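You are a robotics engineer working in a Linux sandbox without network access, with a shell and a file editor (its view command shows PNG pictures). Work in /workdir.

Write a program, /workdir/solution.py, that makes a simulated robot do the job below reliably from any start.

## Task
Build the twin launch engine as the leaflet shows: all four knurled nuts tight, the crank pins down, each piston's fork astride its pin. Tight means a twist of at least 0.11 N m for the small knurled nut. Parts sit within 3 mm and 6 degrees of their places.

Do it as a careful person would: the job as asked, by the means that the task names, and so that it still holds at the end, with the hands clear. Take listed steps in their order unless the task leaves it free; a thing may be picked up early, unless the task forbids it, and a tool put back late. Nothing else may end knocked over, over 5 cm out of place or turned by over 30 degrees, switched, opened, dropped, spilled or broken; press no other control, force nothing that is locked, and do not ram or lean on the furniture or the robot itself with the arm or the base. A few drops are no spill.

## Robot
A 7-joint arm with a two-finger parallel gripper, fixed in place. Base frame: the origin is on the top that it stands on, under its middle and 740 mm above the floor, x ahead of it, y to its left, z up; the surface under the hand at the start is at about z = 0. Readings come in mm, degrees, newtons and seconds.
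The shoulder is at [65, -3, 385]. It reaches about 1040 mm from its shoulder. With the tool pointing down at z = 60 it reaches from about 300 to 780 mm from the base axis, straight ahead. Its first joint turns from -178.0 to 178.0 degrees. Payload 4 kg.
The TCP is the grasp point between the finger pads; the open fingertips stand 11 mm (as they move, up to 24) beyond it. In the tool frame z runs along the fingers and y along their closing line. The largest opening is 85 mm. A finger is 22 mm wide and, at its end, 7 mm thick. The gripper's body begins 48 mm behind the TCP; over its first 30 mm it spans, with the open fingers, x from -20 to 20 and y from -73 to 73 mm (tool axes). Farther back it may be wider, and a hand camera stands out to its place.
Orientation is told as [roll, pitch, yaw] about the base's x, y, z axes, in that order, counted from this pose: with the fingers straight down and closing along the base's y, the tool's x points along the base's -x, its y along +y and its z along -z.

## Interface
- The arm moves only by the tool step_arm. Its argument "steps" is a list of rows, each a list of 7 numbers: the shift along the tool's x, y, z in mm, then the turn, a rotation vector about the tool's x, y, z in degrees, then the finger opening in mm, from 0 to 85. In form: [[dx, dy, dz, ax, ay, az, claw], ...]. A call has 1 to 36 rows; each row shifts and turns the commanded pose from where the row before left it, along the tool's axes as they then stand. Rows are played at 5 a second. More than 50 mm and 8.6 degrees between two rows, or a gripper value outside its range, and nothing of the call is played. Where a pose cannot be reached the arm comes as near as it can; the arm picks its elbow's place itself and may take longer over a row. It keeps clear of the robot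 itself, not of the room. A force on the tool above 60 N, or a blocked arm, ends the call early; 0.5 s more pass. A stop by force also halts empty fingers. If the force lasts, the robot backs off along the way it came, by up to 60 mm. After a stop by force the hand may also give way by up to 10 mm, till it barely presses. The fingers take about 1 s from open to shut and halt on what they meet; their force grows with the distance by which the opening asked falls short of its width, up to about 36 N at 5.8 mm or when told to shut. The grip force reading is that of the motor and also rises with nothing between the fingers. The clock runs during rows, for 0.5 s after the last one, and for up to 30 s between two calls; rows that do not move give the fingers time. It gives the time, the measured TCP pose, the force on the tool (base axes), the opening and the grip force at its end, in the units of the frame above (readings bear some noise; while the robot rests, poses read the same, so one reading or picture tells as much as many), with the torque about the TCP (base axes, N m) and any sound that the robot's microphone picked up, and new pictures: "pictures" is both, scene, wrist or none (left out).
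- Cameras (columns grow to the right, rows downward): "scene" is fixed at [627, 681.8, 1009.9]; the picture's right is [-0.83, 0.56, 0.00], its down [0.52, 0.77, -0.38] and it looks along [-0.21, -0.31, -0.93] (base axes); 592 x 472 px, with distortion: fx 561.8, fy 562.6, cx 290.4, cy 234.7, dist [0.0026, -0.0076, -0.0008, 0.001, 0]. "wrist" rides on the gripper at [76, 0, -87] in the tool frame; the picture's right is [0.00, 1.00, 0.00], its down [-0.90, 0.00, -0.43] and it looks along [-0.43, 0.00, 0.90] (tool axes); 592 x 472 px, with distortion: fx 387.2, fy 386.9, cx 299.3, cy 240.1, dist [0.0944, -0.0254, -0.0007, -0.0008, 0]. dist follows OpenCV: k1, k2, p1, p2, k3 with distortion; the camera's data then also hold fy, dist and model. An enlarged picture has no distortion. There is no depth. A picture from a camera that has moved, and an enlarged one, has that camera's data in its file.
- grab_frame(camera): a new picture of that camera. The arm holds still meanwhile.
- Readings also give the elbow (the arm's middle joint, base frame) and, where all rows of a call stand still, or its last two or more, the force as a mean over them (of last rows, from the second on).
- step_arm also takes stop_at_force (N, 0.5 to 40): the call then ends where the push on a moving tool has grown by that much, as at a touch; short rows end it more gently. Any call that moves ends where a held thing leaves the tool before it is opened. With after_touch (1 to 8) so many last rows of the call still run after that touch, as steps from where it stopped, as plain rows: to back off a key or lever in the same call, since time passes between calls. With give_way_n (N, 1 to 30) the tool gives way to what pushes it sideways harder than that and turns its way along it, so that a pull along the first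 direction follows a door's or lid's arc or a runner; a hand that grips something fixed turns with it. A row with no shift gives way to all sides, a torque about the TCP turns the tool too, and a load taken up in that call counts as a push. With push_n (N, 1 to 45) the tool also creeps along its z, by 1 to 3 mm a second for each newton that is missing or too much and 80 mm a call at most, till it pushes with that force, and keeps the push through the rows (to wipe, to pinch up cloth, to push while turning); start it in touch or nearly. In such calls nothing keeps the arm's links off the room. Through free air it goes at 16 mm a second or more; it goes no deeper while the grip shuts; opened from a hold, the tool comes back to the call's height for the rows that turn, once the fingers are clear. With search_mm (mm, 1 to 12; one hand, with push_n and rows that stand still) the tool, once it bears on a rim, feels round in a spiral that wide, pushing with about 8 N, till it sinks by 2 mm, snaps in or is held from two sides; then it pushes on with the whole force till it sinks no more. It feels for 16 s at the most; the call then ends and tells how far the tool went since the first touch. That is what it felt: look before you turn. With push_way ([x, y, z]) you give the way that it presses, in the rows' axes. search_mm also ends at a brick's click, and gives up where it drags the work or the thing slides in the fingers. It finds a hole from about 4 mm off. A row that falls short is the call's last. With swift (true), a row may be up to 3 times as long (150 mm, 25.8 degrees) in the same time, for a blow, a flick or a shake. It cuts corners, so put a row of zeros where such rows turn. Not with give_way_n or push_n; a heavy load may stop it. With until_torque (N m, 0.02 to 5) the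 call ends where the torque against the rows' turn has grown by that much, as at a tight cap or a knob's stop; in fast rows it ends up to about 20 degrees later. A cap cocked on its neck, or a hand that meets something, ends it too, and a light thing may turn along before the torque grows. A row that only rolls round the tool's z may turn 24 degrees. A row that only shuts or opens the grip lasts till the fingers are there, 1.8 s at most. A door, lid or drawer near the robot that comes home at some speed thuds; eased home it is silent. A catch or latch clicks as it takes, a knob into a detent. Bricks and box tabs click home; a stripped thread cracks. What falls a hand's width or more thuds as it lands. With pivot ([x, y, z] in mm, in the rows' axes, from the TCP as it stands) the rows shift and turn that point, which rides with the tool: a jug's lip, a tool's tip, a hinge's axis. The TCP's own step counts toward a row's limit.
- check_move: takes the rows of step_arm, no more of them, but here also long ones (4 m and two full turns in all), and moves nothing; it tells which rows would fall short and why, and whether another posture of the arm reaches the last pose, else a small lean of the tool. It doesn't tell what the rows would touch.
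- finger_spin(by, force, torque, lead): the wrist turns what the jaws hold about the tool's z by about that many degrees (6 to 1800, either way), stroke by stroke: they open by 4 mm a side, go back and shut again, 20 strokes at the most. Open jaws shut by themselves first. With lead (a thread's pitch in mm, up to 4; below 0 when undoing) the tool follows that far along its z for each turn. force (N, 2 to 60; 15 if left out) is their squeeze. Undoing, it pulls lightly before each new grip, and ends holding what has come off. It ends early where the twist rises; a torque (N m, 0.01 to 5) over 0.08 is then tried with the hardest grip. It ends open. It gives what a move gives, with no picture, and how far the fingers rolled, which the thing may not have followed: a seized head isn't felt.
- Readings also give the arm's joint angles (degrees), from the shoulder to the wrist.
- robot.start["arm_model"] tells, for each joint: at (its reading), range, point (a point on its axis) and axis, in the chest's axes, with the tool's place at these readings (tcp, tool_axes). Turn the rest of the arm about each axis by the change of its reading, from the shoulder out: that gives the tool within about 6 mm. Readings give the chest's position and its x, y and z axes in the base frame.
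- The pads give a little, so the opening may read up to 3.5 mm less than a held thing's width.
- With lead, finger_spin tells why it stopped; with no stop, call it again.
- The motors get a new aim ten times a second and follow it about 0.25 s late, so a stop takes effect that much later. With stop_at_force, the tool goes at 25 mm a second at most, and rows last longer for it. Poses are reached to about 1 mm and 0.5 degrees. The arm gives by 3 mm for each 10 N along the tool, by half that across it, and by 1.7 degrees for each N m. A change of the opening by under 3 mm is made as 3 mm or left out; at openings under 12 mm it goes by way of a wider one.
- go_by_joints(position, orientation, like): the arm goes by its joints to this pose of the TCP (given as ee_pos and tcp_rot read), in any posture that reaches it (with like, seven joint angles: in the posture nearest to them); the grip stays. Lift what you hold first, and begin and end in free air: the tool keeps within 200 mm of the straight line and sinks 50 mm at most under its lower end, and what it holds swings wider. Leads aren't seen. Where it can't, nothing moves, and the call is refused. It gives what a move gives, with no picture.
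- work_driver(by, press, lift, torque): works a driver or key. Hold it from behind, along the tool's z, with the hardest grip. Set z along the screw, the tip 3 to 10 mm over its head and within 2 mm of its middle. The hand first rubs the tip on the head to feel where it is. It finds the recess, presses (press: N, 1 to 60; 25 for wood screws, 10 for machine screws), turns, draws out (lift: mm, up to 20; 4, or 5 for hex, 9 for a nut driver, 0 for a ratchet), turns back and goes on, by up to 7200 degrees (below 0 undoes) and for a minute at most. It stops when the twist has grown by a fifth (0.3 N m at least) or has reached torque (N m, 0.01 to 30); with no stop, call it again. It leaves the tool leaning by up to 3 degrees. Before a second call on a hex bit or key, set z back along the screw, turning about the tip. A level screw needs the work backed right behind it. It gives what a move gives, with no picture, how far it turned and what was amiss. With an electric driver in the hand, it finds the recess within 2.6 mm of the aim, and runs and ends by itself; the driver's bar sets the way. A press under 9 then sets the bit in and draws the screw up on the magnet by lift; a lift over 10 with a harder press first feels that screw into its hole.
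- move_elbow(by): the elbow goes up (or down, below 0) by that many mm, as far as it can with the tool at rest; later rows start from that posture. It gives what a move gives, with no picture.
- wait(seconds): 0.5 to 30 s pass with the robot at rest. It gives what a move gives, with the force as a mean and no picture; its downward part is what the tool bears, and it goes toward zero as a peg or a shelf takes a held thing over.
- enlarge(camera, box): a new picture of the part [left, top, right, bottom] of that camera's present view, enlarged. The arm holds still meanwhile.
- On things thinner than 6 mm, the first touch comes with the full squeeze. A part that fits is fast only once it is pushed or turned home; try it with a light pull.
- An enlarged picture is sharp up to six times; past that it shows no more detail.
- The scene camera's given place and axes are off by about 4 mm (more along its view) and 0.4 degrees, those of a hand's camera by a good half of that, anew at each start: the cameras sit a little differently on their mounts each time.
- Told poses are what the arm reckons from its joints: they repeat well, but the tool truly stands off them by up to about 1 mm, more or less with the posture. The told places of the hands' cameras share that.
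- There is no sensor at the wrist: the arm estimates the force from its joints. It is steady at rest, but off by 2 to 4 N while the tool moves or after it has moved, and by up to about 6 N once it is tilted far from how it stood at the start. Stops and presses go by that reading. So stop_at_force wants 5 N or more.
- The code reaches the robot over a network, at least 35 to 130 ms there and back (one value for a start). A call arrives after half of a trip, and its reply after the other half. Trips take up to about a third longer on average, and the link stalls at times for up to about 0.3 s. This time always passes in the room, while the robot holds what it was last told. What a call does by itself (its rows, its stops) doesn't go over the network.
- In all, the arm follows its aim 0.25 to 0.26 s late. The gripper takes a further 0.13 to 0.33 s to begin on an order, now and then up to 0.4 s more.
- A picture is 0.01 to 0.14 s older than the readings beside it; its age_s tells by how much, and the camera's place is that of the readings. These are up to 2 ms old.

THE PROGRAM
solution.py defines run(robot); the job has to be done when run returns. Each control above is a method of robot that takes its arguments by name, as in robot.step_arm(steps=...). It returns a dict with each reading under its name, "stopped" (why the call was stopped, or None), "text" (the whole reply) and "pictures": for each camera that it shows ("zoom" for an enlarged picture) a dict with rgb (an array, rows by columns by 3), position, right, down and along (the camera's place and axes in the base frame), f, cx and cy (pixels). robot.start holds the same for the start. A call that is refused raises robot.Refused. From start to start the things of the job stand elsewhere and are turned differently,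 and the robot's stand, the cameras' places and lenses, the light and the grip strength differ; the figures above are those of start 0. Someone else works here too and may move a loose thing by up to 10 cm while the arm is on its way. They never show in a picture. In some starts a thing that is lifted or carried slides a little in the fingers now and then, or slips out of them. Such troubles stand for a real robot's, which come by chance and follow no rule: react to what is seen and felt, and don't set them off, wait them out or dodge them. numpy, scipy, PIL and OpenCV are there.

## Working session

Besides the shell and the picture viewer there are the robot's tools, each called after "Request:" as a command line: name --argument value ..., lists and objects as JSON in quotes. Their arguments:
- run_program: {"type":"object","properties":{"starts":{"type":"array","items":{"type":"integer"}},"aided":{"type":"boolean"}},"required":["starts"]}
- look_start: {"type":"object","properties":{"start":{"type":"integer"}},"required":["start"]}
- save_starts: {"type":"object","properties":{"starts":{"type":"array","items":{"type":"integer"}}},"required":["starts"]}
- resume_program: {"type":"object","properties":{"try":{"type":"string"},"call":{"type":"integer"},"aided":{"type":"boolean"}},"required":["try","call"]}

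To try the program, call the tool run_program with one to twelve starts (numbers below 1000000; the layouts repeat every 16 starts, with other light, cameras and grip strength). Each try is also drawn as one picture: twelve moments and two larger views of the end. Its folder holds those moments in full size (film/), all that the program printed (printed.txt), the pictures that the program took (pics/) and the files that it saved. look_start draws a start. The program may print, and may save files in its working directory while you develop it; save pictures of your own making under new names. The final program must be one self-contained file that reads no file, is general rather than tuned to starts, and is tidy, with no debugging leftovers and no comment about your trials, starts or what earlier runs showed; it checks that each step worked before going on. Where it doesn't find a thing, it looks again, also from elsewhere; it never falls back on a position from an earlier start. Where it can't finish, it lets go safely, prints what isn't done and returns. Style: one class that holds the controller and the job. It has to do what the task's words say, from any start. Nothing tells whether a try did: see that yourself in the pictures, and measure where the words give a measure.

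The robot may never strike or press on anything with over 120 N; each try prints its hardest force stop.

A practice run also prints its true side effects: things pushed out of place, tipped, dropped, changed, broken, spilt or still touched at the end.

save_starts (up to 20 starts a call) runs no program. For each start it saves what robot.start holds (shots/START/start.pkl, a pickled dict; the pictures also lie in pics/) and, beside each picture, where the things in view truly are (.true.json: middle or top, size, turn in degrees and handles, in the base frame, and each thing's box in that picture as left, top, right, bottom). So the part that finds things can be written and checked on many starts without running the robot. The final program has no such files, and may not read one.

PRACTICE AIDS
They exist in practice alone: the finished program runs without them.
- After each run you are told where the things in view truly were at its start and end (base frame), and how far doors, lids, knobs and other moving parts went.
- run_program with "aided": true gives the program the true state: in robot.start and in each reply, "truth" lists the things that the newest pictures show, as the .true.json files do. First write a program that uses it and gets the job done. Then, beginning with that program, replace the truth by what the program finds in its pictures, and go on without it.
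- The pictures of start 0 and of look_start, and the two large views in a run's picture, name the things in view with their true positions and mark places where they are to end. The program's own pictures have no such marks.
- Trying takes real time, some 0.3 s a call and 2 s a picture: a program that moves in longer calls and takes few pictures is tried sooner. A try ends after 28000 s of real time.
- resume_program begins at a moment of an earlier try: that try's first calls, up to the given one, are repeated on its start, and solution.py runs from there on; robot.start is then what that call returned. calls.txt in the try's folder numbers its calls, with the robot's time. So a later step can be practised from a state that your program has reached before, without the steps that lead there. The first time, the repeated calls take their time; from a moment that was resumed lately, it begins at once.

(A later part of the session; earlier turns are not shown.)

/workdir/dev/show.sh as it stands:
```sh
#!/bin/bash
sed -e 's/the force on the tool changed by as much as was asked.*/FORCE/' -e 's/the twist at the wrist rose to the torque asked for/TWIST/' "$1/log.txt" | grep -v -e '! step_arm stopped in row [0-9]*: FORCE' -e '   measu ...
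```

Request:
run_program --starts '[1]'

```text
start 1: the program crashed; ended at 742 s after 380 calls; force stops 0; side effects: lt wheel on the floor; lt nut1 is still touched; picture: runs/025_start1/film.png
truly, at the start (base frame, mm): bright twin crank middle [560.0, 326.0, 30.0], turned 90.0 degrees; brass bearing keep middle [532.0, 8.0, 18.0], turned -175.0 degrees; brass bearing keep middle [495.0, 60.0, 18.0], turned 90.0 degrees; maroon disc wheel middle [606.0, 416.0, 48.0], turned -162.0 degrees; turned pillar middle [513.0, 122.0, 61.0], turned 90.0 degrees; turned pillar middle [463.0, 122.0, 61.0], turned 90.0 degrees; turned pillar middle [513.0, 169.0, 61.0], turned 90.0 degrees; turned pillar middle [463.0, 169.0, 61.0], turned 90.0 degrees; maroon cylinder platform middle [363.0, 63.0, 24.0], turned 90.0 degrees; lagged cylinder middle [555.0, 568.0, 38.0], turned 90.0 degrees; fork-ended piston middle [370.0, 520.0, 87.0], turned 90.0 degrees; brass gland head middle [450.0, 534.0, 23.0], turned 71.0 degrees; lagged cylinder middle [364.0, 658.0, 38.0], turned -149.0 degrees; fork-ended piston middle [370.0, 610.0, 87.0], turned 90.0 degrees; brass gland head middle [533.0, 707.0, 13.0], turned 56.0 degrees; small knurled nut middle [590.0, 208.0, 18.0], turned 87.0 degrees
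truly, at the end (base frame, mm): bright twin crank middle [422.0, 342.0, 62.0], turned 92.0 degrees; brass bearing keep middle [420.0, 390.0, 72.0], turned -88.0 degrees; brass bearing keep middle [425.0, 267.0, 72.0], turned 92.0 degrees; maroon disc wheel middle [852.0, 743.0, -729.0], turned -140.0 degrees; turned pillar middle [514.0, 123.0, 61.0], turned 90.0 degrees; turned pillar middle [464.0, 123.0, 61.0], turned 90.0 degrees; turned pillar middle [514.0, 170.0, 61.0], turned 90.0 degrees; turned pillar middle [464.0, 170.0, 61.0], turned 90.0 degrees; maroon cylinder platform middle [364.0, 64.0, 24.0], turned 90.0 degrees; lagged cylinder middle [556.0, 569.0, 38.0], turned 90.0 degrees; fork-ended piston middle [371.0, 521.0, 87.0], turned 90.0 degrees; brass gland head middle [451.0, 535.0, 23.0], turned 71.0 degrees; lagged cylinder middle [365.0, 659.0, 38.0], turned -148.0 degrees; fork-ended piston middle [371.0, 611.0, 87.0], turned 90.0 degrees; brass gland head middle [533.0, 709.0, 13.0], turned 57.0 degrees; small knurled nut middle [580.0, 288.0, 18.0], turned 96.0 degrees
Traceback (most recent call last):
  File "solution.py", line 1698, in run
    log('== seat', seat.kind, seat.pose[:3, 3]); b.attempt(seat); _save(b)
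                                                 ~~~~~~~~~^^^^^^
  File "solution.py", line 1623, in attempt
    self.install(seat)
    ~~~~~~~~~~~~^^^^^^
  File "solution.py", line 1605, in install
    self.insert(seat)
    ~~~~~~~~~~~^^^^^^
  File "solution.py", line 1558, in insert
    raise RuntimeError("stuck")
RuntimeError: stuck
```

```bash
cd /workdir; R=$(ls -d runs/*/ | tail -1); dev/show.sh $R 150 | grep -v ' found ' | tail -150
```

```text
20|18 kit 0.49 [420.6 325.4 -0.03] [-0.00 -0.32 -1.21] [-0.14 -0.11 -0.03]
51|51 == seat crank [0.00 0.00 66.0]
58|58 inspect crank 2 [-12.02 -140.3 34.2] 89.99 0.54 0.87 (0.52 0.25)
58|59 plan (0.78 True 19.80 31.80 0.14)
63|61   pre 0.55 0.76 [-0.22 0.52 -0.00]
65|63   closed 20.20 19.80 23.60
68|65   hand 20.20 0.56 0.89 [-0.12 0.09 -0.32] [0.02 -0.36 0.04]
73|67   hand 20.20 0.64 0.73 [0.11 0.01 -0.11] [0.02 0.08 -0.01]
74|68   guide 0.61 828.74 [0.07 -0.17 -0.05]
77|69   hand 20.20 0.63 0.72 [-0.05 0.00 0.06] [-0.05 -0.02 0.00]
78|70   guide 0.60 809.14 [-0.01 -0.43 -0.27]
82|73   stop [-0.19 -0.16 -0.13] (-1.30 -0.50 -1.40)
82|73   home crank 0.12 [-0.19 -0.16 -0.13] (-1.30 -0.50 -1.40)
87|75   guide 0.58 937.09 [0.10 -0.36 -0.16]
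87|75   sits 0.58 0.56 [-0.02 0.11 -0.12] (0.18 1.45)
87|75 == seat keep [-62.0 0.00 71.8]
98|82 inspect keep 2 [-265.3 -75.2 18.17] 0.00 0.64 0.80 (0.91 0.66)
98|84 plan (2.52 True 57.70 69.70 0.00)
104|89   pre 0.64 0.64 [-0.05 0.35 -0.00]
106|91   closed 58.00 57.70 21.90
109|93   hand 58.00 0.68 0.64 [0.08 -0.02 0.34] [-0.23 2.18 -0.14]
114|96   hand 58.00 0.68 0.49 [-0.01 0.01 -0.04] [-0.12 0.14 -0.08]
115|97   guide 0.59 907.56 [0.04 -0.16 -0.07]
118|99   hand 58.00 0.68 0.49 [0.06 -0.00 -0.07] [0.09 0.05 -0.00]
119|99   guide 0.58 840.55 [0.15 -0.24 -0.26]
123|104   stop [-0.23 0.14 -0.56] (-2.50 -1.00 2.70)
123|104   home keep 0.57 [-0.23 0.14 -0.56] (-2.50 -1.00 2.70)
128|107   guide 0.54 947.11 [0.21 -0.15 -0.49]
128|107   sits 0.68 0.36 [0.11 -0.14 0.64] (0.65 3.37)
128|107 == seat keep [62.0 0.00 71.8]
137|113 inspect keep 2 [-317.2 -112.2 19.15] 0.00 0.66 0.96 (0.43 2.72)
137|113 plan (1.69 True 57.70 69.70 0.00)
141|116   pre 0.63 0.95 [0.61 -0.12 -0.00]
143|118   closed 58.00 57.70 22.30
146|120   hand 58.00 0.65 0.95 [-0.87 0.11 0.39] [-0.21 0.02 -0.26]
151|124   hand 58.00 0.67 0.65 [-0.17 -0.13 0.34] [0.15 2.37 0.09]
152|125   guide 0.54 1102.20 [-0.15 -0.08 -0.34]
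155|126   hand 58.00 0.67 0.65 [-0.03 -0.00 0.00] [0.07 -0.08 0.10]
156|127   guide 0.53 1036.80 [0.00 -0.41 -0.14]
160|133   stop [-0.04 0.00 -0.61] (-2.30 -1.30 1.30)
160|133   home keep 0.61 [-0.04 0.00 -0.61] (-2.30 -1.30 1.30)
165|136   guide 0.55 1156.40 [-0.18 -0.39 -0.03]
165|136   sits 0.68 0.64 [0.04 -0.24 0.23] (0.32 2.92)
165|136 == seat nut [-62.0 -21.0 83.7]
173|142 inspect nut 2 [-117.2 -170.1 17.53] 0.00 0.31 0.42 (1.10 0.20)
173|142 plan (0.84 True 16.90 28.90 0.00)
179|146   pre 0.01 0.03 [-1.63 5.81 -0.00]
179|146 TROUBLE the nut is no longer where it was
179|146 == seat nut [-62.0 -21.0 83.7]
190|153 inspect nut 2 [-216.1 -129.5 17.77] 0.00 0.57 0.81 (0.46 2.75)
190|156 plan (1.74 True 16.90 28.90 0.00)
196|160   pre 0.46 0.99 [-0.53 -0.20 0.00]
198|162   closed 16.90 16.90 20.20
201|164   hand 16.90 0.52 0.96 [0.33 0.20 0.00] [0.11 0.66 -0.00]
206|167   hand 16.90 0.57 0.92 [0.04 0.01 -0.07] [0.05 -0.32 -0.00]
207|168   guide 0.52 1087.53 [-0.18 0.32 -0.93]
210|169   hand 16.90 0.56 0.92 [0.02 -0.00 -0.03] [0.05 0.02 -0.00]
211|170   guide 0.52 1022.45 [-0.19 0.32 -0.96]
215|174   stop [0.11 0.22 -0.63] (-0.10 0.00 2.10)
215|174   home nut 0.63 [0.07 0.24 -6.13] (-0.10 0.00 2.10)
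219|187   guide 0.51 1018.90 [-0.33 -0.01 -0.86]
219|187   nut 0.57 5.63 [-1.21 0.62 1.37] (-0.90 0.20 0.80)
224|200   guide 0.49 1012.49 [-0.19 0.03 -0.81]
224|200   nut 0.58 5.29 [0.62 -0.31 1.75] (-0.30 -1.00 1.70)
229|214   guide 0.49 1005.18 [-0.01 -0.24 -0.62]
229|214   nut 0.58 4.72 [-0.79 -0.02 0.41] (-1.00 1.70 0.60)
234|227   guide 0.49 1018.35 [0.12 -0.31 -0.92]
234|227   nut 0.57 4.34 [0.47 -0.14 1.28] (-1.90 -0.90 1.90)
239|241   guide 0.49 1006.43 [0.02 -0.51 -0.86]
239|241   nut 0.58 4.10 [-0.57 0.07 1.42] (-0.90 0.60 1.30)
244|255   guide 0.48 1002.57 [0.21 -0.64 -0.80]
244|255   nut 0.57 3.54 [-0.39 -0.07 1.04] (0.30 -0.40 1.20)
249|271   guide 0.48 1010.45 [0.37 -0.84 -0.73]
249|271   nut 0.58 3.19 [0.12 -0.31 1.29] (1.10 -0.20 1.30)
254|287   guide 0.48 1008.90 [0.66 -0.83 -0.68]
254|287   nut 0.57 2.74 [-0.79 0.09 1.46] (0.10 -0.80 0.70)
259|305   guide 0.48 1010.05 [0.88 -1.02 -0.59]
259|305   nut 0.56 2.32 [-0.06 0.35 1.48] (-1.60 0.40 1.10)
264|322   guide 0.49 1004.17 [1.10 -1.26 -0.68]
264|322   nut 0.56 2.24 [-0.17 0.07 1.38] (0.40 0.30 0.60)
269|340   guide 0.49 1003.47 [1.20 -1.06 -0.47]
269|340   nut 0.56 1.76 [0.23 -0.06 0.65] (-0.80 0.10 0.40)
274|354   guide 0.48 987.57 [1.08 -1.24 -0.43]
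274|354   nut 0.57 1.29 [-0.30 -0.42 1.16] (0.20 1.80 0.10)
279|369   guide 0.48 1000.96 [1.37 -1.43 -0.65]
279|369   nut 0.56 1.34 [-0.12 0.62 1.56] (0.00 0.90 0.90)
281|380    ! step_arm heard: thud | stopped in row 27: the held thing left the tool; the commanded pose is now the measured one
284|383   guide 0.08 1294.39 [0.01 -0.40 0.85]
284|383   nut 0.00 -1.59 [-0.88 0.45 -0.06] (-2.10 -1.80 1.10)
286|387    ! finger_spin fingers rolled: 0.0 | strokes: 0 | stopped: the jaws are shut, and hold nothing
291|390   guide 0.08 1323.55 [-0.06 1.56 0.15]
291|390   sits 0.15 0.34 [-1.53 -3.91 -2.15] (4.71 2.71)
291|390 == seat nut [-62.0 21.0 83.7]
300|396 inspect nut 2 [-321.8 -18.50 18.20] 0.00 0.53 0.97 (2.05 0.82)
300|397 plan (2.37 True 16.90 28.90 0.00)
306|400   pre 0.59 0.82 [0.27 -0.07 0.00]
308|401   closed 16.90 16.90 22.20
311|403   hand 16.90 0.58 0.97 [0.51 0.18 0.22] [0.04 0.48 -0.00]
316|407   hand 16.90 0.63 0.83 [-0.01 0.02 0.01] [-0.02 -0.01 0.00]
317|407   guide 0.06 1283.47 [-0.26 0.41 0.17]
320|408   hand 16.90 0.63 0.87 [0.05 0.01 -0.06] [-0.02 0.00 0.00]
321|409   guide 0.06 1207.84 [1.30 -0.15 0.55]
325|411   home nut -2.88 [-0.06 0.51 -2.62] (-1.70 1.00 2.00)
329|422   guide 0.07 1175.10 [0.04 -1.03 1.01]
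329|422   nut 0.10 -0.67 [2.66 -5.10 -1.78] (-1.30 0.10 -0.60)
334|434   guide 0.10 1071.07 [1.15 0.08 -1.54]
334|434   nut 0.20 -3.25 [1.01 -0.33 -1.07] (-0.70 0.20 -0.30)
339|451   guide 0.10 1087.81 [0.55 0.89 -1.29]
339|451   nut 0.23 -6.89 [0.50 -2.59 -2.47] (-1.20 0.00 0.70)
340|461    ! finger_spin fingers rolled: 90.0 | strokes: 2
345|464   guide 0.11 1208.57 [1.47 -0.94 -1.25]
345|464   sits 0.17 0.52 [4.43 -3.41 -4.77] (7.35 1.55)
345|464 == seat nut [62.0 -21.0 83.7]
354|471 inspect nut 2 [-384.2 -145.7 5.92] 0.00 0.57 0.72 (0.77 1.61)
354|471 plan (1.11 True 16.90 28.90 0.00)
360|475   pre 0.55 1.00 [-0.32 0.25 0.00]
362|476   closed 16.90 16.90 19.00
365|479   hand 16.90 0.52 1.00 [0.28 0.19 0.42] [0.05 0.42 -0.00]
370|485   hand 16.90 0.57 0.97 [0.09 0.01 -0.13] [-0.03 0.14 0.00]
371|486   guide 0.15 1977.33 [0.96 -0.07 0.15]
374|487   hand 16.90 0.58 0.97 [-0.09 -0.00 0.13] [0.01 -0.06 -0.00]
375|488   guide 0.15 1778.24 [-0.41 -0.54 0.73]
379|492   stop [0.81 0.20 -4.15] (0.50 0.40 3.60)
380|495   home nut 3.75 [0.62 0.20 -9.25] (-0.50 -1.40 14.50)
```

```bash
cd /workdir; ls; ls src dev; wc -l src/*.py dev/*.py
```

```text
dev
pics
runs
shots
solution.py
src
start0
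dev:
base.py
build.sh
calib1.py
calib2.py
devtools.py
dims.py
ex1.py
ex2.py
ex3.py
ex4.py
fake.py
geo.py
m1.pkl
m2.pkl
meas.py
mont.py
ov.py
pfit.py
r1.py
r2.py
shapes.py
show.sh
sol.py
surv.py
t_det.py
t_hand.py
t_plan.py
truthlib.py

src:
10_head.py
20_models.py
25_parts.py
30_sight.py
35_search.py
50_arm.py
60_find.py
70_job.py
   223 src/10_head.py
   157 src/20_models.py
   123 src/25_parts.py
   207 src/30_sight.py
   195 src/35_search.py
   230 src/50_arm.py
   183 src/60_find.py
   322 src/70_job.py
    79 dev/base.py
    24 dev/calib1.py
    37 dev/calib2.py
    48 dev/devtools.py
    41 dev/dims.py
    41 dev/ex1.py
    57 dev/ex2.py
    16 dev/ex3.py
    20 dev/ex4.py
    19 dev/fake.py
   139 dev/geo.py
    13 dev/meas.py
    16 dev/mont.py
    18 dev/ov.py
    40 dev/pfit.py
    10 dev/r1.py
    11 dev/r2.py
    19 dev/shapes.py
  1688 dev/sol.py
    13 dev/surv.py
    39 dev/t_det.py
    21 dev/t_hand.py
    15 dev/t_plan.py
     7 dev/truthlib.py
  4071 total
```

```bash
cd /workdir; cat src/10_head.py src/20_models.py src/25_parts.py
```

```text
"""Builds the twin launch engine: finds each part with the cameras, plans a grip and fits it.

Lengths are in mm, angles in degrees, poses are 4 x 4 matrices in the robot's base frame.
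"""
import itertools
from functools import lru_cache
from types import SimpleNamespace as Record

import cv2
import numpy as np
from scipy import ndimage
from scipy.linalg import block_diag
from scipy.spatial.transform import Rotation

X, Y, Z = np.eye(3)
BOTH = (-1, 1)


# ---------------------------------------------------------------- poses

def shift(*vector):
    pose = np.eye(4)
    pose[:3, 3] = vector
    return pose


def turn(axis, angle):
    pose = np.eye(4)
    pose[:3, :3] = cv2.Rodrigues(np.asarray(axis, float) * np.radians(angle))[0]
    return pose


def frame(position, axes):
    pose = shift(*position)
    pose[:3, :3] = axes
    return pose


def inverse(pose):
    return frame(-pose[:3, 3] @ pose[:3, :3], pose[:3, :3].T)


def carry(pose, points):
    return np.asarray(points) @ pose[:3, :3].T + pose[:3, 3]


def within(pose, points):
    return (np.asarray(points) - pose[:3, 3]) @ pose[:3, :3]


def turn_vector(axes):
    return np.degrees(Rotation.from_matrix(axes).as_rotvec())


def nudged(pose, step):
    """The pose shifted by step[:3] and turned about its origin by step[3:] (radians)."""
    return frame(pose[:3, 3] + step[:3], cv2.Rodrigues(np.array(step[3:], float))[0] @ pose[:3, :3])


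def length(vectors):
    return np.linalg.norm(vectors, axis=-1)


def unit(vectors):
    return vectors / (length(vectors)[..., None] + 1e-12)


def angle_between(a, b):
    return np.degrees(np.arccos(np.clip(np.dot(a, b), -1, 1)))


def grid(*ranges):
    return np.stack(np.meshgrid(*ranges, indexing="ij"), -1).reshape(-1, len(ranges))


# ---------------------------------------------------------------- solids

def rod(colour, radius, low, high, at=(0, 0), axis=2, bevel=0.0):
    """A cylinder along one axis. The colour "hole" cuts; a bevel below 0 is a countersink."""
    axes = np.roll(np.eye(3), axis + 1, 0)
    return Record(colour=colour, round=True, bevel=bevel, pose=frame(axes @ [*at, (low + high) / 2], axes),
                  half=np.array([radius, radius, abs(high - low) / 2]))


def box(colour, x, y, z, pose=np.eye(4)):
    """A block. Each extent is a (low, high) pair or a half width."""
    ends = np.array([e if isinstance(e, tuple) else (-e, e) for e in (x, y, z)], float)
    return Record(colour=colour, round=False, bevel=0.0, pose=pose @ shift(*ends.mean(1)),
                  half=np.abs(ends[:, 1] - ends[:, 0]) / 2)


def solid_distance(solid, points):
    local = np.abs(within(solid.pose, points))
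    if solid.round:
        a, b = np.hypot(local[..., 0], local[..., 1]) - solid.half[0], local[..., 2] - solid.half[2]
        plain = np.hypot(np.maximum(a, 0), np.maximum(b, 0)) + np.minimum(np.maximum(a, b), 0)
        return np.maximum(plain, (a + b + solid.bevel) * 0.707) if solid.bevel > 0 else plain
    local -= solid.half
    return length(np.maximum(local, 0)) + np.minimum(local.max(-1), 0)


def distance(shape, points):
    """Signed distance from a shape's surface."""
    result = np.min([solid_distance(s, points) for s in shape.solids], 0)
    for hole in shape.holes:
        result = np.maximum(result, -solid_distance(hole, points))
    return result


def ray_span(solid, origins, ways, shrink):
    """Where rays enter and leave a solid; they miss where the first exceeds the second."""
    start, way = within(solid.pose, origins).T, (ways @ solid.pose[:3, :3]).T + 1e-9
    half = (solid.half - shrink)[:, None]
    a, b = (-half - start) / way, (half - start) / way
    low, high = np.minimum(a, b), np.maximum(a, b)
    if not solid.round:
        return low.max(0), high.min(0)
    square = way[0] ** 2 + way[1] ** 2
    middle = -(start[0] * way[0] + start[1] * way[1]) / square
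    root = np.sqrt(np.maximum(middle ** 2 - (start[0] ** 2 + start[1] ** 2 - half[0] ** 2) / square, 0))
    return np.maximum(low[2], middle - root), np.minimum(high[2], middle + root)


def hidden(shape, points, eye, swell=0.0):
    """Which points the shape hides from the eye."""
    ways = eye - points
    far = length(ways)
    ways = ways / far[:, None]
    result = np.zeros(len(points), bool)
    low, high = ray_span(shape.bounds, points, ways, -swell - 0.1)
    near = np.flatnonzero(np.minimum(high, far) > np.maximum(low, 0))
    if len(near):
        points, ways, far = points[near], ways[near], far[near]
        gaps = [ray_span(h, points, ways, swell - 0.15) for h in shape.holes]
        for solid in shape.solids:
            low, high = ray_span(solid, points, ways, 0.1 + solid.bevel / 2 - swell)
            low, high = np.maximum(low, 0), np.minimum(high, far)
            hit = high > low + 0.05
            for enter, leave in gaps:
                hit &= (enter > low + 0.9) | (leave < high - 0.9)
            result[near] |= hit
    return result


def spread(half, step):
    count = max(1, round(2 * half / step))
    return ((np.arange(count) + 0.5) / count * 2 - 1) * half


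def ring(radius, step):
    angles = np.linspace(0.05, 2 * np.pi + 0.05, max(8, int(2 * np.pi * radius / step)), endpoint=False)
    return np.c_[np.cos(angles), np.sin(angles), 0 * angles]


def solid_edges(solid, step):
    """Points on a solid's sharp edges, and the edges' directions."""
    half, bevel, found = solid.half, solid.bevel, []
    if solid.round:
        rims = {(half[0] - bevel, half[2]), (half[0], half[2] - abs(bevel))}
        for (radius, height), side in itertools.product(sorted(rims), BOTH):
            out = ring(radius, step)
            found.append((out * radius + side * height * Z, np.cross(Z, out)))
    else:
        for axis, a, b in itertools.product(range(3), BOTH, BOTH):
            points = np.roll(grid(spread(half[axis], step) / half[axis], [a], [b]), axis, 1) * half
            found.append((points, np.tile(np.eye(3)[axis], (len(points), 1))))
    points, ways = map(np.vstack, zip(*found))
    return carry(solid.pose, points), ways @ solid.pose[:3, :3].T


def solid_skin(solid, step):
    """Points spread over a solid's faces."""
    half = solid.half
    if solid.round:
        found = [ring(half[0], step) * half[0] + z * Z for z in spread(half[2], step)]
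        found += [ring(r, step) * r + side * half[2] * Z for side in BOTH
                  for r in spread(half[0] / 2, step) + half[0] / 2]
    else:
        found = [grid(*[[-h, h] if i == axis else spread(h, step) for i, h in enumerate(half)])
                 for axis in range(3)]
    return carry(solid.pose, np.vstack(found))


def make_shape(items, step=1.0):
    """A body of solids and holes, with the samples that sight and clearance checks need."""
    shape = Record(solids=[s for s in items if s.colour != "hole"],
                   holes=[s for s in items if s.colour == "hole"], step=step)
    points, ways = map(np.vstack, zip(*[solid_edges(s, step) for s in items]))
    keep = distance(shape, points) > -0.12
    keep &= np.min([solid_distance(s, points) for s in shape.solids], 0) < 0.12
    keep &= distance(shape, points) < 0.12
    shape.edges, shape.ways = points[keep], ways[keep]
    shape.flanks = np.array([[*carry(s.pose, z * Z), *(side * s.pose[:3, 2]), s.half[0]]
                             for s in shape.solids if s.round for side in BOTH
                             for z in spread(s.half[2] - s.bevel, step)]).reshape(-1, 7)
    skins = [solid_skin(s, 2.5 * step) for s in shape.solids]
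    colours = np.concatenate([[s.colour] * len(p) for s, p in zip(shape.solids, skins)])
    keep = np.abs(distance(shape, np.vstack(skins))) < 0.1
    shape.skin, shape.colours = np.vstack(skins)[keep], colours[keep]
    shape.points = np.vstack([shape.skin, shape.edges[::2]])
    shape.bounds = box("", *zip(shape.edges.min(0), shape.edges.max(0)))
    shape.middle = shape.bounds.pose[:3, 3]
    shape.radius = length(shape.edges - shape.middle).max()
    return shape


def outline(shape, eyes, every=1):
    """Edge and contour points, their directions and whether they show, for each of the eyes."""
    eyes = np.reshape(eyes, (-1, 1, 3))
    flanks = shape.flanks[::every | 1]
    centre, axis, radius = flanks[:, :3], flanks[:, 3:6], flanks[:, 6:]
    away = eyes - centre
    away -= axis * (away * axis).sum(-1, keepdims=True)
    sine = np.minimum(radius / (length(away)[..., None] + 1e-9), 1)
    away = unit(away)
    contour = centre + radius * (sine * away + np.sqrt(1 - sine ** 2) * np.cross(axis, away))
    edges = shape.edges[::every | 1]
    points = np.concatenate([np.broadcast_to(edges, (len(eyes), *edges.shape)), contour], 1)
    shows = ~hidden(shape, points.reshape(-1, 3), np.repeat(eyes[:, 0], points.shape[1], 0))
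    shows = shows.reshape(points.shape[:2])
    shows[:, len(edges):] &= sine[..., 0] < 0.9
    return points, np.vstack([shape.ways[::every | 1], axis]), shows


# ---------------------------------------------------------------- the kit
# Kit frame: on the mat under the engine's middle, x towards the FLY WHEEL label, z up.

BOARD_TOP, SHAFT_HEIGHT, SOCKET_TOP = 12.0, 66.0, 45.3
STUDS = [(62 * a, 21 * b) for a in BOTH for b in BOTH]
SOCKETS = [(43 * a, 21 * b) for a in BOTH for b in BOTH]
PILLAR_STANDS = [(x, y) for x in (-203, -156) for y in (-43, -93)]
PISTON_HOLDERS = [(195, 50), (285, 50)]
CRANK_REST, PLATFORM_REST, WHEEL_REST = (-12, -140), (-262, 57), (170, -140)
STOWED = ([("pillar", (*at, 60.5)) for at in PILLAR_STANDS] + [("piston", (*at, 12.5)) for at in PISTON_HOLDERS]
          + [("platform", (*PLATFORM_REST, 24))])
LEAFLET_SLOPE = turn(X, 57)

SHAPES = {
    "bed": make_shape(
        [box("grey", 114.8, 59.8, (12, 26)), box("red", 77, 35.7, (26, 36)),
         box("label", (82.3, 108), (-51, -27), (25.9, 26.05))]
        + [box("red", (54.1 * a, 69.9 * a), 29.9, (36, SHAFT_HEIGHT)) for a in BOTH]
        + [rod("hole", 5.2, 54 * a, 70 * a, (0, SHAFT_HEIGHT), axis=0) for a in BOTH]
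        + [rod("steel", 2.5, SHAFT_HEIGHT, 88.7, at, bevel=1.2) for at in STUDS]
        + [rod("red", 7.87, 36, SOCKET_TOP, at) for at in SOCKETS]
        + [rod("hole", 3.7, 36, SOCKET_TOP, at, bevel=-1.15) for at in SOCKETS]
        + [rod("steel", 2.3, 36, 39, (22 * a, 30 * b)) for a in BOTH for b in BOTH], 1.5),
    "board": make_shape([box("wood", 370, (-190, 120), (0, BOARD_TOP))], 2.0),
    "rests": make_shape(
        [rod("block", 11.7, 12, 21.3, at) for at in PILLAR_STANDS]
        + [rod("hole", 3.8, 12, 21.3, at) for at in PILLAR_STANDS]
        + [box("block", 12.7, 17.3, (12, 32.2), shift(*at, 0)) for at in PISTON_HOLDERS]
        + [box("hole", 3.8, 9.4, (12, 32.2), shift(*at, 0)) for at in PISTON_HOLDERS]
        + [box("block", (56 * a, 68 * a), 14, (12, 34), shift(*CRANK_REST, 0)) for a in BOTH]
        + [rod("hole", 5.2, 56 * a + CRANK_REST[0], 68 * a + CRANK_REST[0], (CRANK_REST[1], 34), axis=0)
           for a in BOTH]
        + [box("block", (46.3 * a, 53.5 * a), 34, (12, 19), shift(*PLATFORM_REST, 0)) for a in BOTH]
        + [box("block", 13.2, (22.5 * a, 30.2 * a), (12, 18), shift(*WHEEL_REST, 0)) for a in BOTH]
        + [box("block", (11.7 * a, 15.7 * a), 14, (12, 23), shift(*WHEEL_REST, 0)) for a in BOTH], 2.0),
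    "leaflet": make_shape([box("paper", 213, (0, 300), (-5, 0), LEAFLET_SLOPE)], 6.0),
    "stand": make_shape([box("dark", (-90, 122), (-130, 215), (65, 102)), rod("grey", 110, 0, 65),
                         rod("dark", 45, 100, 900, (-45, 165)), rod("paper", 55, 100, 440, (60, 0))], 20.0),
    "crank": make_shape(
        [rod("brass", 9.9, -8, 8, axis=0), rod("steel", 5, -14, 14, axis=0),
         rod("steel", 5, -80.3, -34, axis=0, bevel=1), rod("steel", 5, 34, 105.5, axis=0, bevel=1),
         rod("steel", 8, 72.2, 79.8, axis=0)]
        + [rod("steel", 8, 47 * a, 51.5 * a, axis=0) for a in BOTH]
        + [rod("steel", 4, 18 * a, 30 * a, (0, -9), axis=0) for a in BOTH]
        + [rod("steel", radius, low * a, (low + 5.8) * a, (0, drop), axis=0) for a in BOTH
           for low in (13.1, 29.1) for radius, drop in ((9.8, 0), (8, -9))]),
    "keep": make_shape(
        [box("brass", 7.85, (12 * a, 28.85 * a), 5.85) for a in BOTH]
        + [box("brass", 7.85, 12, 5.85), box("hole", 7.85, 5.35, (-5.85, -0.7)), rod("brass", 2.9, 5.85, 9)]
        + [rod("hole", 2.95, -5.85, 5.85, (0, 21 * a)) for a in BOTH]),
    "nut": make_shape([rod("brass", 8.43, -4, 6), rod("brass", 5.8, -6, -3), rod("hole", 2.82, -6, 6)], 0.7),
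    "wheel": make_shape(
        [rod("steel", 35.9, -8.1, 8.1, bevel=0.8), rod("red", 26.9, -8.15, 8.15), rod("steel", 11, -11, 11),
         rod("hole", 5.2, -11, 11, bevel=-1.1)], 1.3),
    "pillar": make_shape([rod("steel", 6, -39.5, 39.5), rod("steel", 3.55, -47.5, 47.5, bevel=1.15)]),
    "platform": make_shape(
        [box("red", 54, 28, 5)] + [rod("hole", 12.2, -5, 5, (24 * a, 0)) for a in BOTH]
        + [rod("hole", 3.85, -5, 5, at) for at in SOCKETS], 1.3),
    "cylinder": make_shape(
        [rod("brass", 12, 0, 10, bevel=1.5), rod("stave", 18, 11, 47), rod("hole", 10.2, 0, 51, bevel=-1.5)]
        + [rod("brass", 18.7, low, low + 4) for low in (7, 47)]
        + [rod("brass", 18.25, low, low + 2.5) for low in (17, 38.5)], 1.3),
    "piston": make_shape(
        [box("brass", 3.25, 8.6, (0, 19)), box("hole", 3.25, 4.3, (0, 13)), rod("steel", 3.5, 19, 88),
         rod("steel", 9.95, 88, 103.5, bevel=0.6), rod("steel", 4, 100, 149, bevel=1.1)]
        + [rod("dark", 10, low, low + 1.2) for low in (93.5, 98.5)]),
    "head": make_shape(
        [rod("brass", 10, 0, 8, bevel=1.2), rod("brass", 19, 6, 11, bevel=0.6),
         rod("brass", 9, 9, 21, bevel=0.6), rod("hole", 4.5, 0, 21)]),
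}


# ---------------------------------------------------------------- the robot

SHOULDER = np.array([60.0, 0.0, 385.0])
UPPER_ARM, FOREARM, HAND = 421.0, 314.5, 309.5
FINGERS_DOWN = turn(Y, 180)
CAMERA = frame([75.7, 0, -87], turn(Y, -25.45)[:3, :3] @ turn(Z, 90)[:3, :3])
FULL_OPENING = 85.0


def fingertip(opening):
    """How far the fingertips stand beyond the TCP; the linkage pushes them out as it shuts."""
    return np.sqrt(57.5 ** 2 - (opening / 2 - 5.7) ** 2) - 33.0


def link(half_width, half_thickness, start, end):
    """A bar of the finger linkage between two (y, z) pivots."""
    way = np.subtract(end, start)
    pose = shift(0, *start) @ turn(X, np.degrees(np.arctan2(way[1], way[0])))
    return box("dark", half_width, (-half_thickness, length(way) + half_thickness), half_thickness, pose)


@lru_cache(None)
def hand_shape(opening):
    """The gripper at an opening. Its probes are points with the room that each one needs."""
    half, tip = opening / 2, fingertip(opening)
    swing = np.radians(-6.7 + 46 * (1 - opening / FULL_OPENING))
    knuckle = np.array([30.6 + 31.7 * np.cos(swing), -83.5 + 31.7 * np.sin(swing)])
    pads, links = [], []
    for side in BOTH:
        mirror = np.array([side, 1])
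        heel, toe = mirror * (half + 25.5, tip - 51), mirror * (half + 7.5, tip - 44.5)
        pads += [box("dark", 11, (side * half, side * (half + 7.5)), (tip - 37.5, tip)),
                 box("dark", 8, (side * (half + 7.5), side * (half + 13)), (tip - 40, tip - 9))]
        links += [link(13.5, 6, toe, heel), link(19.5, 6, mirror * (13.2, -77.5), toe),
                  link(13.5, 6, mirror * knuckle, heel)]
    body = [box("dark", 30, 42, (-100, -64)), rod("dark", 46, -250, -100),
            box("dark", (62, 100), 16, (-122, -84)), box("dark", (-68, -30), 20, (-128, -80)),
            box("paper", (40, 85), 46, (-170, -138))]
    shape = make_shape(pads + links, 2.0)
    groups = [(make_shape(solids, step).points, room)
              for solids, step, room in ((pads, 1.6, 0.0), (links, 3.5, 2.5), (body, 6.0, 7.0))]
    shape.probes = np.vstack([points for points, _ in groups])
    shape.room = np.concatenate([np.full(len(points), room) for points, room in groups])
    return shape


def arm_links(joints):
    """Elbow, wrist and tool pose at the given joint angles."""
    q = joints
    upper = shift(*SHOULDER) @ turn(Z, q[0]) @ turn(Y, q[1]) @ shift(0, 0, UPPER_ARM)
    fore = upper @ turn(Z, -q[2]) @ turn(Y, q[3]) @ shift(0, 0, FOREARM)
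    tool = fore @ turn(Z, -q[4]) @ turn(Y, q[5]) @ turn(Z, 180 - q[6]) @ shift(0, 0, HAND)
    return upper[:3, 3], fore[:3, 3], tool


def postures(tool):
    """Joint angles that reach a tool pose with the elbow high, each with how awkward it is."""
    reach = carry(tool, -HAND * Z) - SHOULDER
    span = length(reach)
    if not 256 < span < UPPER_ARM + FOREARM - 4:
        return []
    bend = 180 - np.degrees(np.arccos((UPPER_ARM ** 2 + FOREARM ** 2 - span ** 2) / (2 * UPPER_ARM * FOREARM)))
    lift = np.degrees(np.arccos((UPPER_ARM ** 2 + span ** 2 - FOREARM ** 2) / (2 * UPPER_ARM * span)))
    highest = carry(turn(unit(np.cross(reach, Z)), lift), reach / span)
    found = []
    for swivel in (0, -20, 20, -40, 40):
        upper = carry(turn(reach / span, swivel), highest)
        q = [np.degrees(np.arctan2(upper[1], upper[0])), angle_between(upper, Z)]
        if upper[:2] @ reach[:2] < 0:
            q = [np.degrees(np.arctan2(-upper[1], -upper[0])), -q[1]]
        axes = turn(Z, q[0]) @ turn(Y, q[1])
        fore = within(axes, reach - UPPER_ARM * upper)
        q += [-np.degrees(np.arctan2(fore[1], fore[0])), bend]
        rest = (axes @ turn(Z, -q[2]) @ turn(Y, bend)).T @ tool
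        for side in BOTH:
            wrist = np.degrees([-np.arctan2(side * rest[1, 2], side * rest[0, 2]),
                                side * np.arccos(np.clip(rest[2, 2], -1, 1)),
                                np.arctan2(side * rest[2, 1], side * rest[2, 0])])
            if (np.abs([q[0], q[2], *wrist]) < (165, 120, 160, 112, 160)).all():
                awkward = (abs(swivel) / 40 + (wrist[0] / 110) ** 2 + max(0, 30 - abs(wrist[1])) / 12
                           + max(0, 35 - bend) / 20 + max(0, abs(wrist[2]) - 120) / 60)
                found.append((awkward, np.array([*q, *wrist])))
    return sorted(found, key=lambda entry: entry[0])



# ---------------------------------------------------------------- grips and seats

def grips(width, point, across, pitches, depths, offsets=(0, -4, 4, -7, 7), cost=0.0):
    """Tool poses in a part's frame: from above and closing along `across`, then pitched about that.

    The fingertips reach a depth beyond the point, and the pads stand off its middle by an offset.
    """
    above = frame(point, np.array([np.cross(across, -Z), across, -Z]).T)
    return [Record(pose=above @ turn(Y, pitch) @ shift(offset, 0, depth - fingertip(width)), width=width,
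                   cost=cost + abs(offset) / 8 + 0.4 * number)
            for pitch in pitches for number, depth in enumerate(depths) for offset in offsets]


def spins(axis, step, flips=False):
    return np.array([turn(axis, angle) @ flip for angle in np.arange(0, 360, step)
                     for flip in (np.eye(4), turn(X, 180))[:1 + flips]])


HALF_TURN, FULL_TURN = range(-90, 91, 15), range(-180, 180, 15)

# For each kind of part:
#   axis, round, ends_alike: its main axis, and its symmetry about and along that axis
#   lies, lies_oddly: the pitch of that axis and the roll about it, plainly or against something
#   alike: the turns that leave it as it is, as far as gripping and fitting go
#   rests: the leans of its up axis at which it may be set down, with their tolerance and cost
PARTS = {
    "crank": Record(
        count=1, axis=0, round=False, ends_alike=False, alike=spins(X, 7.5), up=X, rests=[(90, 8, 0)],
        lies=[(0, 0), (0, 78), (0, -78)], lies_oddly=((0, 7, -7, 15, -15), (0, 78, -78)),
        grips=[grip for side in BOTH for width, x, depths, cost in ((19.8, 0, (6, 3.5), 0), (10, 93, (4,), 3), (10, -66, (4,), 3))
               for grip in grips(width, (x, 0, 0), side * Y, (0, -12, 12), depths, (0,), cost)]),
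    "platform": Record(
        count=1, axis=0, round=False, ends_alike=True, alike=spins(Z, 180, True), up=Z, rests=[(0, 12, 0)],
        lies=[(0, 0)], lies_oddly=((0, 10, 20, 30), (0, 15, -15, 30, -30, 90)),
        grips=[grip for x in (0, -20, 20)
               for grip in grips(56, (x, 0, 0), Y, range(-45, 46, 15), (7, 3), (0, -6, 6), abs(x) / 15)]),
    "piston": Record(
        count=2, axis=2, round=False, ends_alike=False, alike=spins(Z, 180), up=Z, rests=[(90, 10, 0)],
        lies=[(3, 90)], lies_oddly=((4, -7, 15, -15), (90, 0)),
        grips=[grip for angle in range(0, 180, 15) for grip in
               grips(8, (0, 0, 143), carry(turn(Z, angle), Y), HALF_TURN, (6, 3), (0, -6, 6), min(angle, 180 - angle) / 90)]),
    "wheel": Record(
        count=1, axis=2, round=True, ends_alike=True, alike=spins(Z, 7.5, True), up=Z, rests=[(90, 4, 0), (0, 10, 6)],
        lies=[(0, 0), (90, 0)], lies_oddly=(range(0, 91, 15), (0,)),
        grips=grips(71.8, (0, 0, 0), Y, HALF_TURN, (8, 5))),
    "pillar": Record(
        count=4, axis=2, round=True, ends_alike=True, alike=spins(Z, 15, True), up=Z, rests=[(90, 10, 0)],
        lies=[(0, 0)], lies_oddly=((0, 10, 20, 30, 90), (0,)),
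        grips=grips(12, (0, 0, 30), Y, HALF_TURN, (8, 4), (0, -6, 6))),
    "cylinder": Record(
        count=2, axis=2, round=True, ends_alike=False, alike=spins(Z, 15), up=Z, rests=[(0, 8, 0), (90, 10, 6)],
        lies=[(90, 0), (0, 0)], lies_oddly=(HALF_TURN, (0,)),
        grips=grips(37, (0, 0, 42), Y, FULL_TURN, (9,), (0,)) + grips(37, (0, 0, 19), Y, FULL_TURN, (8,), (0,), 1)),
    "keep": Record(
        count=2, axis=1, round=False, ends_alike=True, alike=spins(Z, 180), up=Z, rests=[(0, 32, 0), (90, 20, 6)],
        lies=[(0, 0), (0, 90), (0, -90)], lies_oddly=((0, 12, 24), (0, 22, -22, 90, -90, 180)),
        grips=grips(57.7, (0, 0, 0), Y, FULL_TURN, (3.5, 1.5)) + [
            grip for y in (-20, 20, 0) for grip in grips(15.7, (0, y, 0), X, range(-45, 46, 15), (3.5, 1.5), cost=0.5)]),
    "head": Record(
        count=2, axis=2, round=True, ends_alike=False, alike=spins(Z, 15), up=Z, rests=[(0, 25, 0), (90, 45, 6)],
        lies=[(90, 0)], lies_oddly=(HALF_TURN, (0,)),
        grips=grips(18, (0, 0, 16.5), Y, HALF_TURN, (4, 2)) + grips(38, (0, 0, 8.5), Y, FULL_TURN, (5, 2), cost=1)),
    "nut": Record(
        count=4, axis=2, round=True, ends_alike=False, alike=spins(Z, 15), up=Z, rests=[(0, 25, 0), (90, 20, 6)],
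        lies=[(90, 0)], lies_oddly=((-90, 0, 45, 68), (0,)),
        grips=grips(16.9, (0, 0, 1), Y, FULL_TURN, (2.6, 4.5))),
}


def seat(kind, place, entries, guides, way=-Z, pose=np.eye(4), proud=0.0):
    """Where a part belongs, how far before that it meets its guides, and the way that it goes on.

    Pushed on, it stays proud of its place by so much.
    """
    return Record(kind=kind, pose=shift(*place) @ pose, entries=entries, guides=guides, way=way, proud=proud)


SEATS = ([seat("crank", (0, 0, SHAFT_HEIGHT), [24], ("bed",))]
         + [seat("keep", (62 * a, 0, 71.85), [23], ("bed",)) for a in BOTH]
         + [seat("nut", (*at, 83.7), [11], ("bed", "keep"), proud=5.5) for at in STUDS]
         + [seat("wheel", (90.8, 0, SHAFT_HEIGHT), [28], ("bed", "keep"), -X, turn(Y, 90))]
         + [seat("pillar", (*at, 84.8), [8], ("bed",)) for at in SOCKETS]
         + [seat("platform", (0, 0, 129.3), [8], ("bed", "pillar"))]
         + [seat("cylinder", (24 * a, 0, 127.3), [7], ("platform",)) for a in BOTH]
         + [seat("piston", (24 * a, 0, 48), [131, 43], ("platform", "cylinder")) for a in BOTH]
         + [seat("head", (24 * a, 0, 172.3), [25], ("platform", "cylinder")) for a in BOTH])


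def lean_of(kind, pose):
    """The angle between a part's up axis and the vertical."""
    lean = angle_between(pose[:3, :3] @ PARTS[kind].up, Z)
    return min(lean, 180 - lean) if kind == "platform" or PARTS[kind].ends_alike and PARTS[kind].round else lean


def nearest_alike(kind, pose, model):
    """The same part in the same place, with its frame turned as near to the model's as symmetry allows."""
    if kind != "crank":
        pose = max((pose @ alike for alike in PARTS[kind].alike), key=lambda p: (p * model)[:3, :3].sum())
    if PARTS[kind].round:
        x, y, _ = model[:3, 0] @ pose[:3, :3]
        pose = pose @ turn(Z, np.degrees(np.arctan2(y, x)))
    return pose


def misfit(kind, pose, model):
    """How far a part is from a pose, in mm and in degrees."""
    pose, middle = nearest_alike(kind, pose, model), SHAPES[kind].middle
    return length(carry(pose, middle) - carry(model, middle)), length(turn_vector(pose[:3, :3] @ model[:3, :3].T))


def squared(kind, pose):
    """The pose set exactly upright or flat if it is nearly so, else None."""
    up = pose[2, :3]
    plain = np.eye(3)[np.abs(up).argmax()] * np.sign(up)
    if PARTS[kind].round and abs(up[2]) < 0.5:
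        plain = unit(up * (1, 1, 0))
    angle = angle_between(up, plain)
    if angle > 7 or kind == "crank":
        return None
    middle = SHAPES[kind].middle
    return pose @ shift(*middle) @ turn(unit(np.cross(plain, up)), angle) @ shift(*-middle)
```

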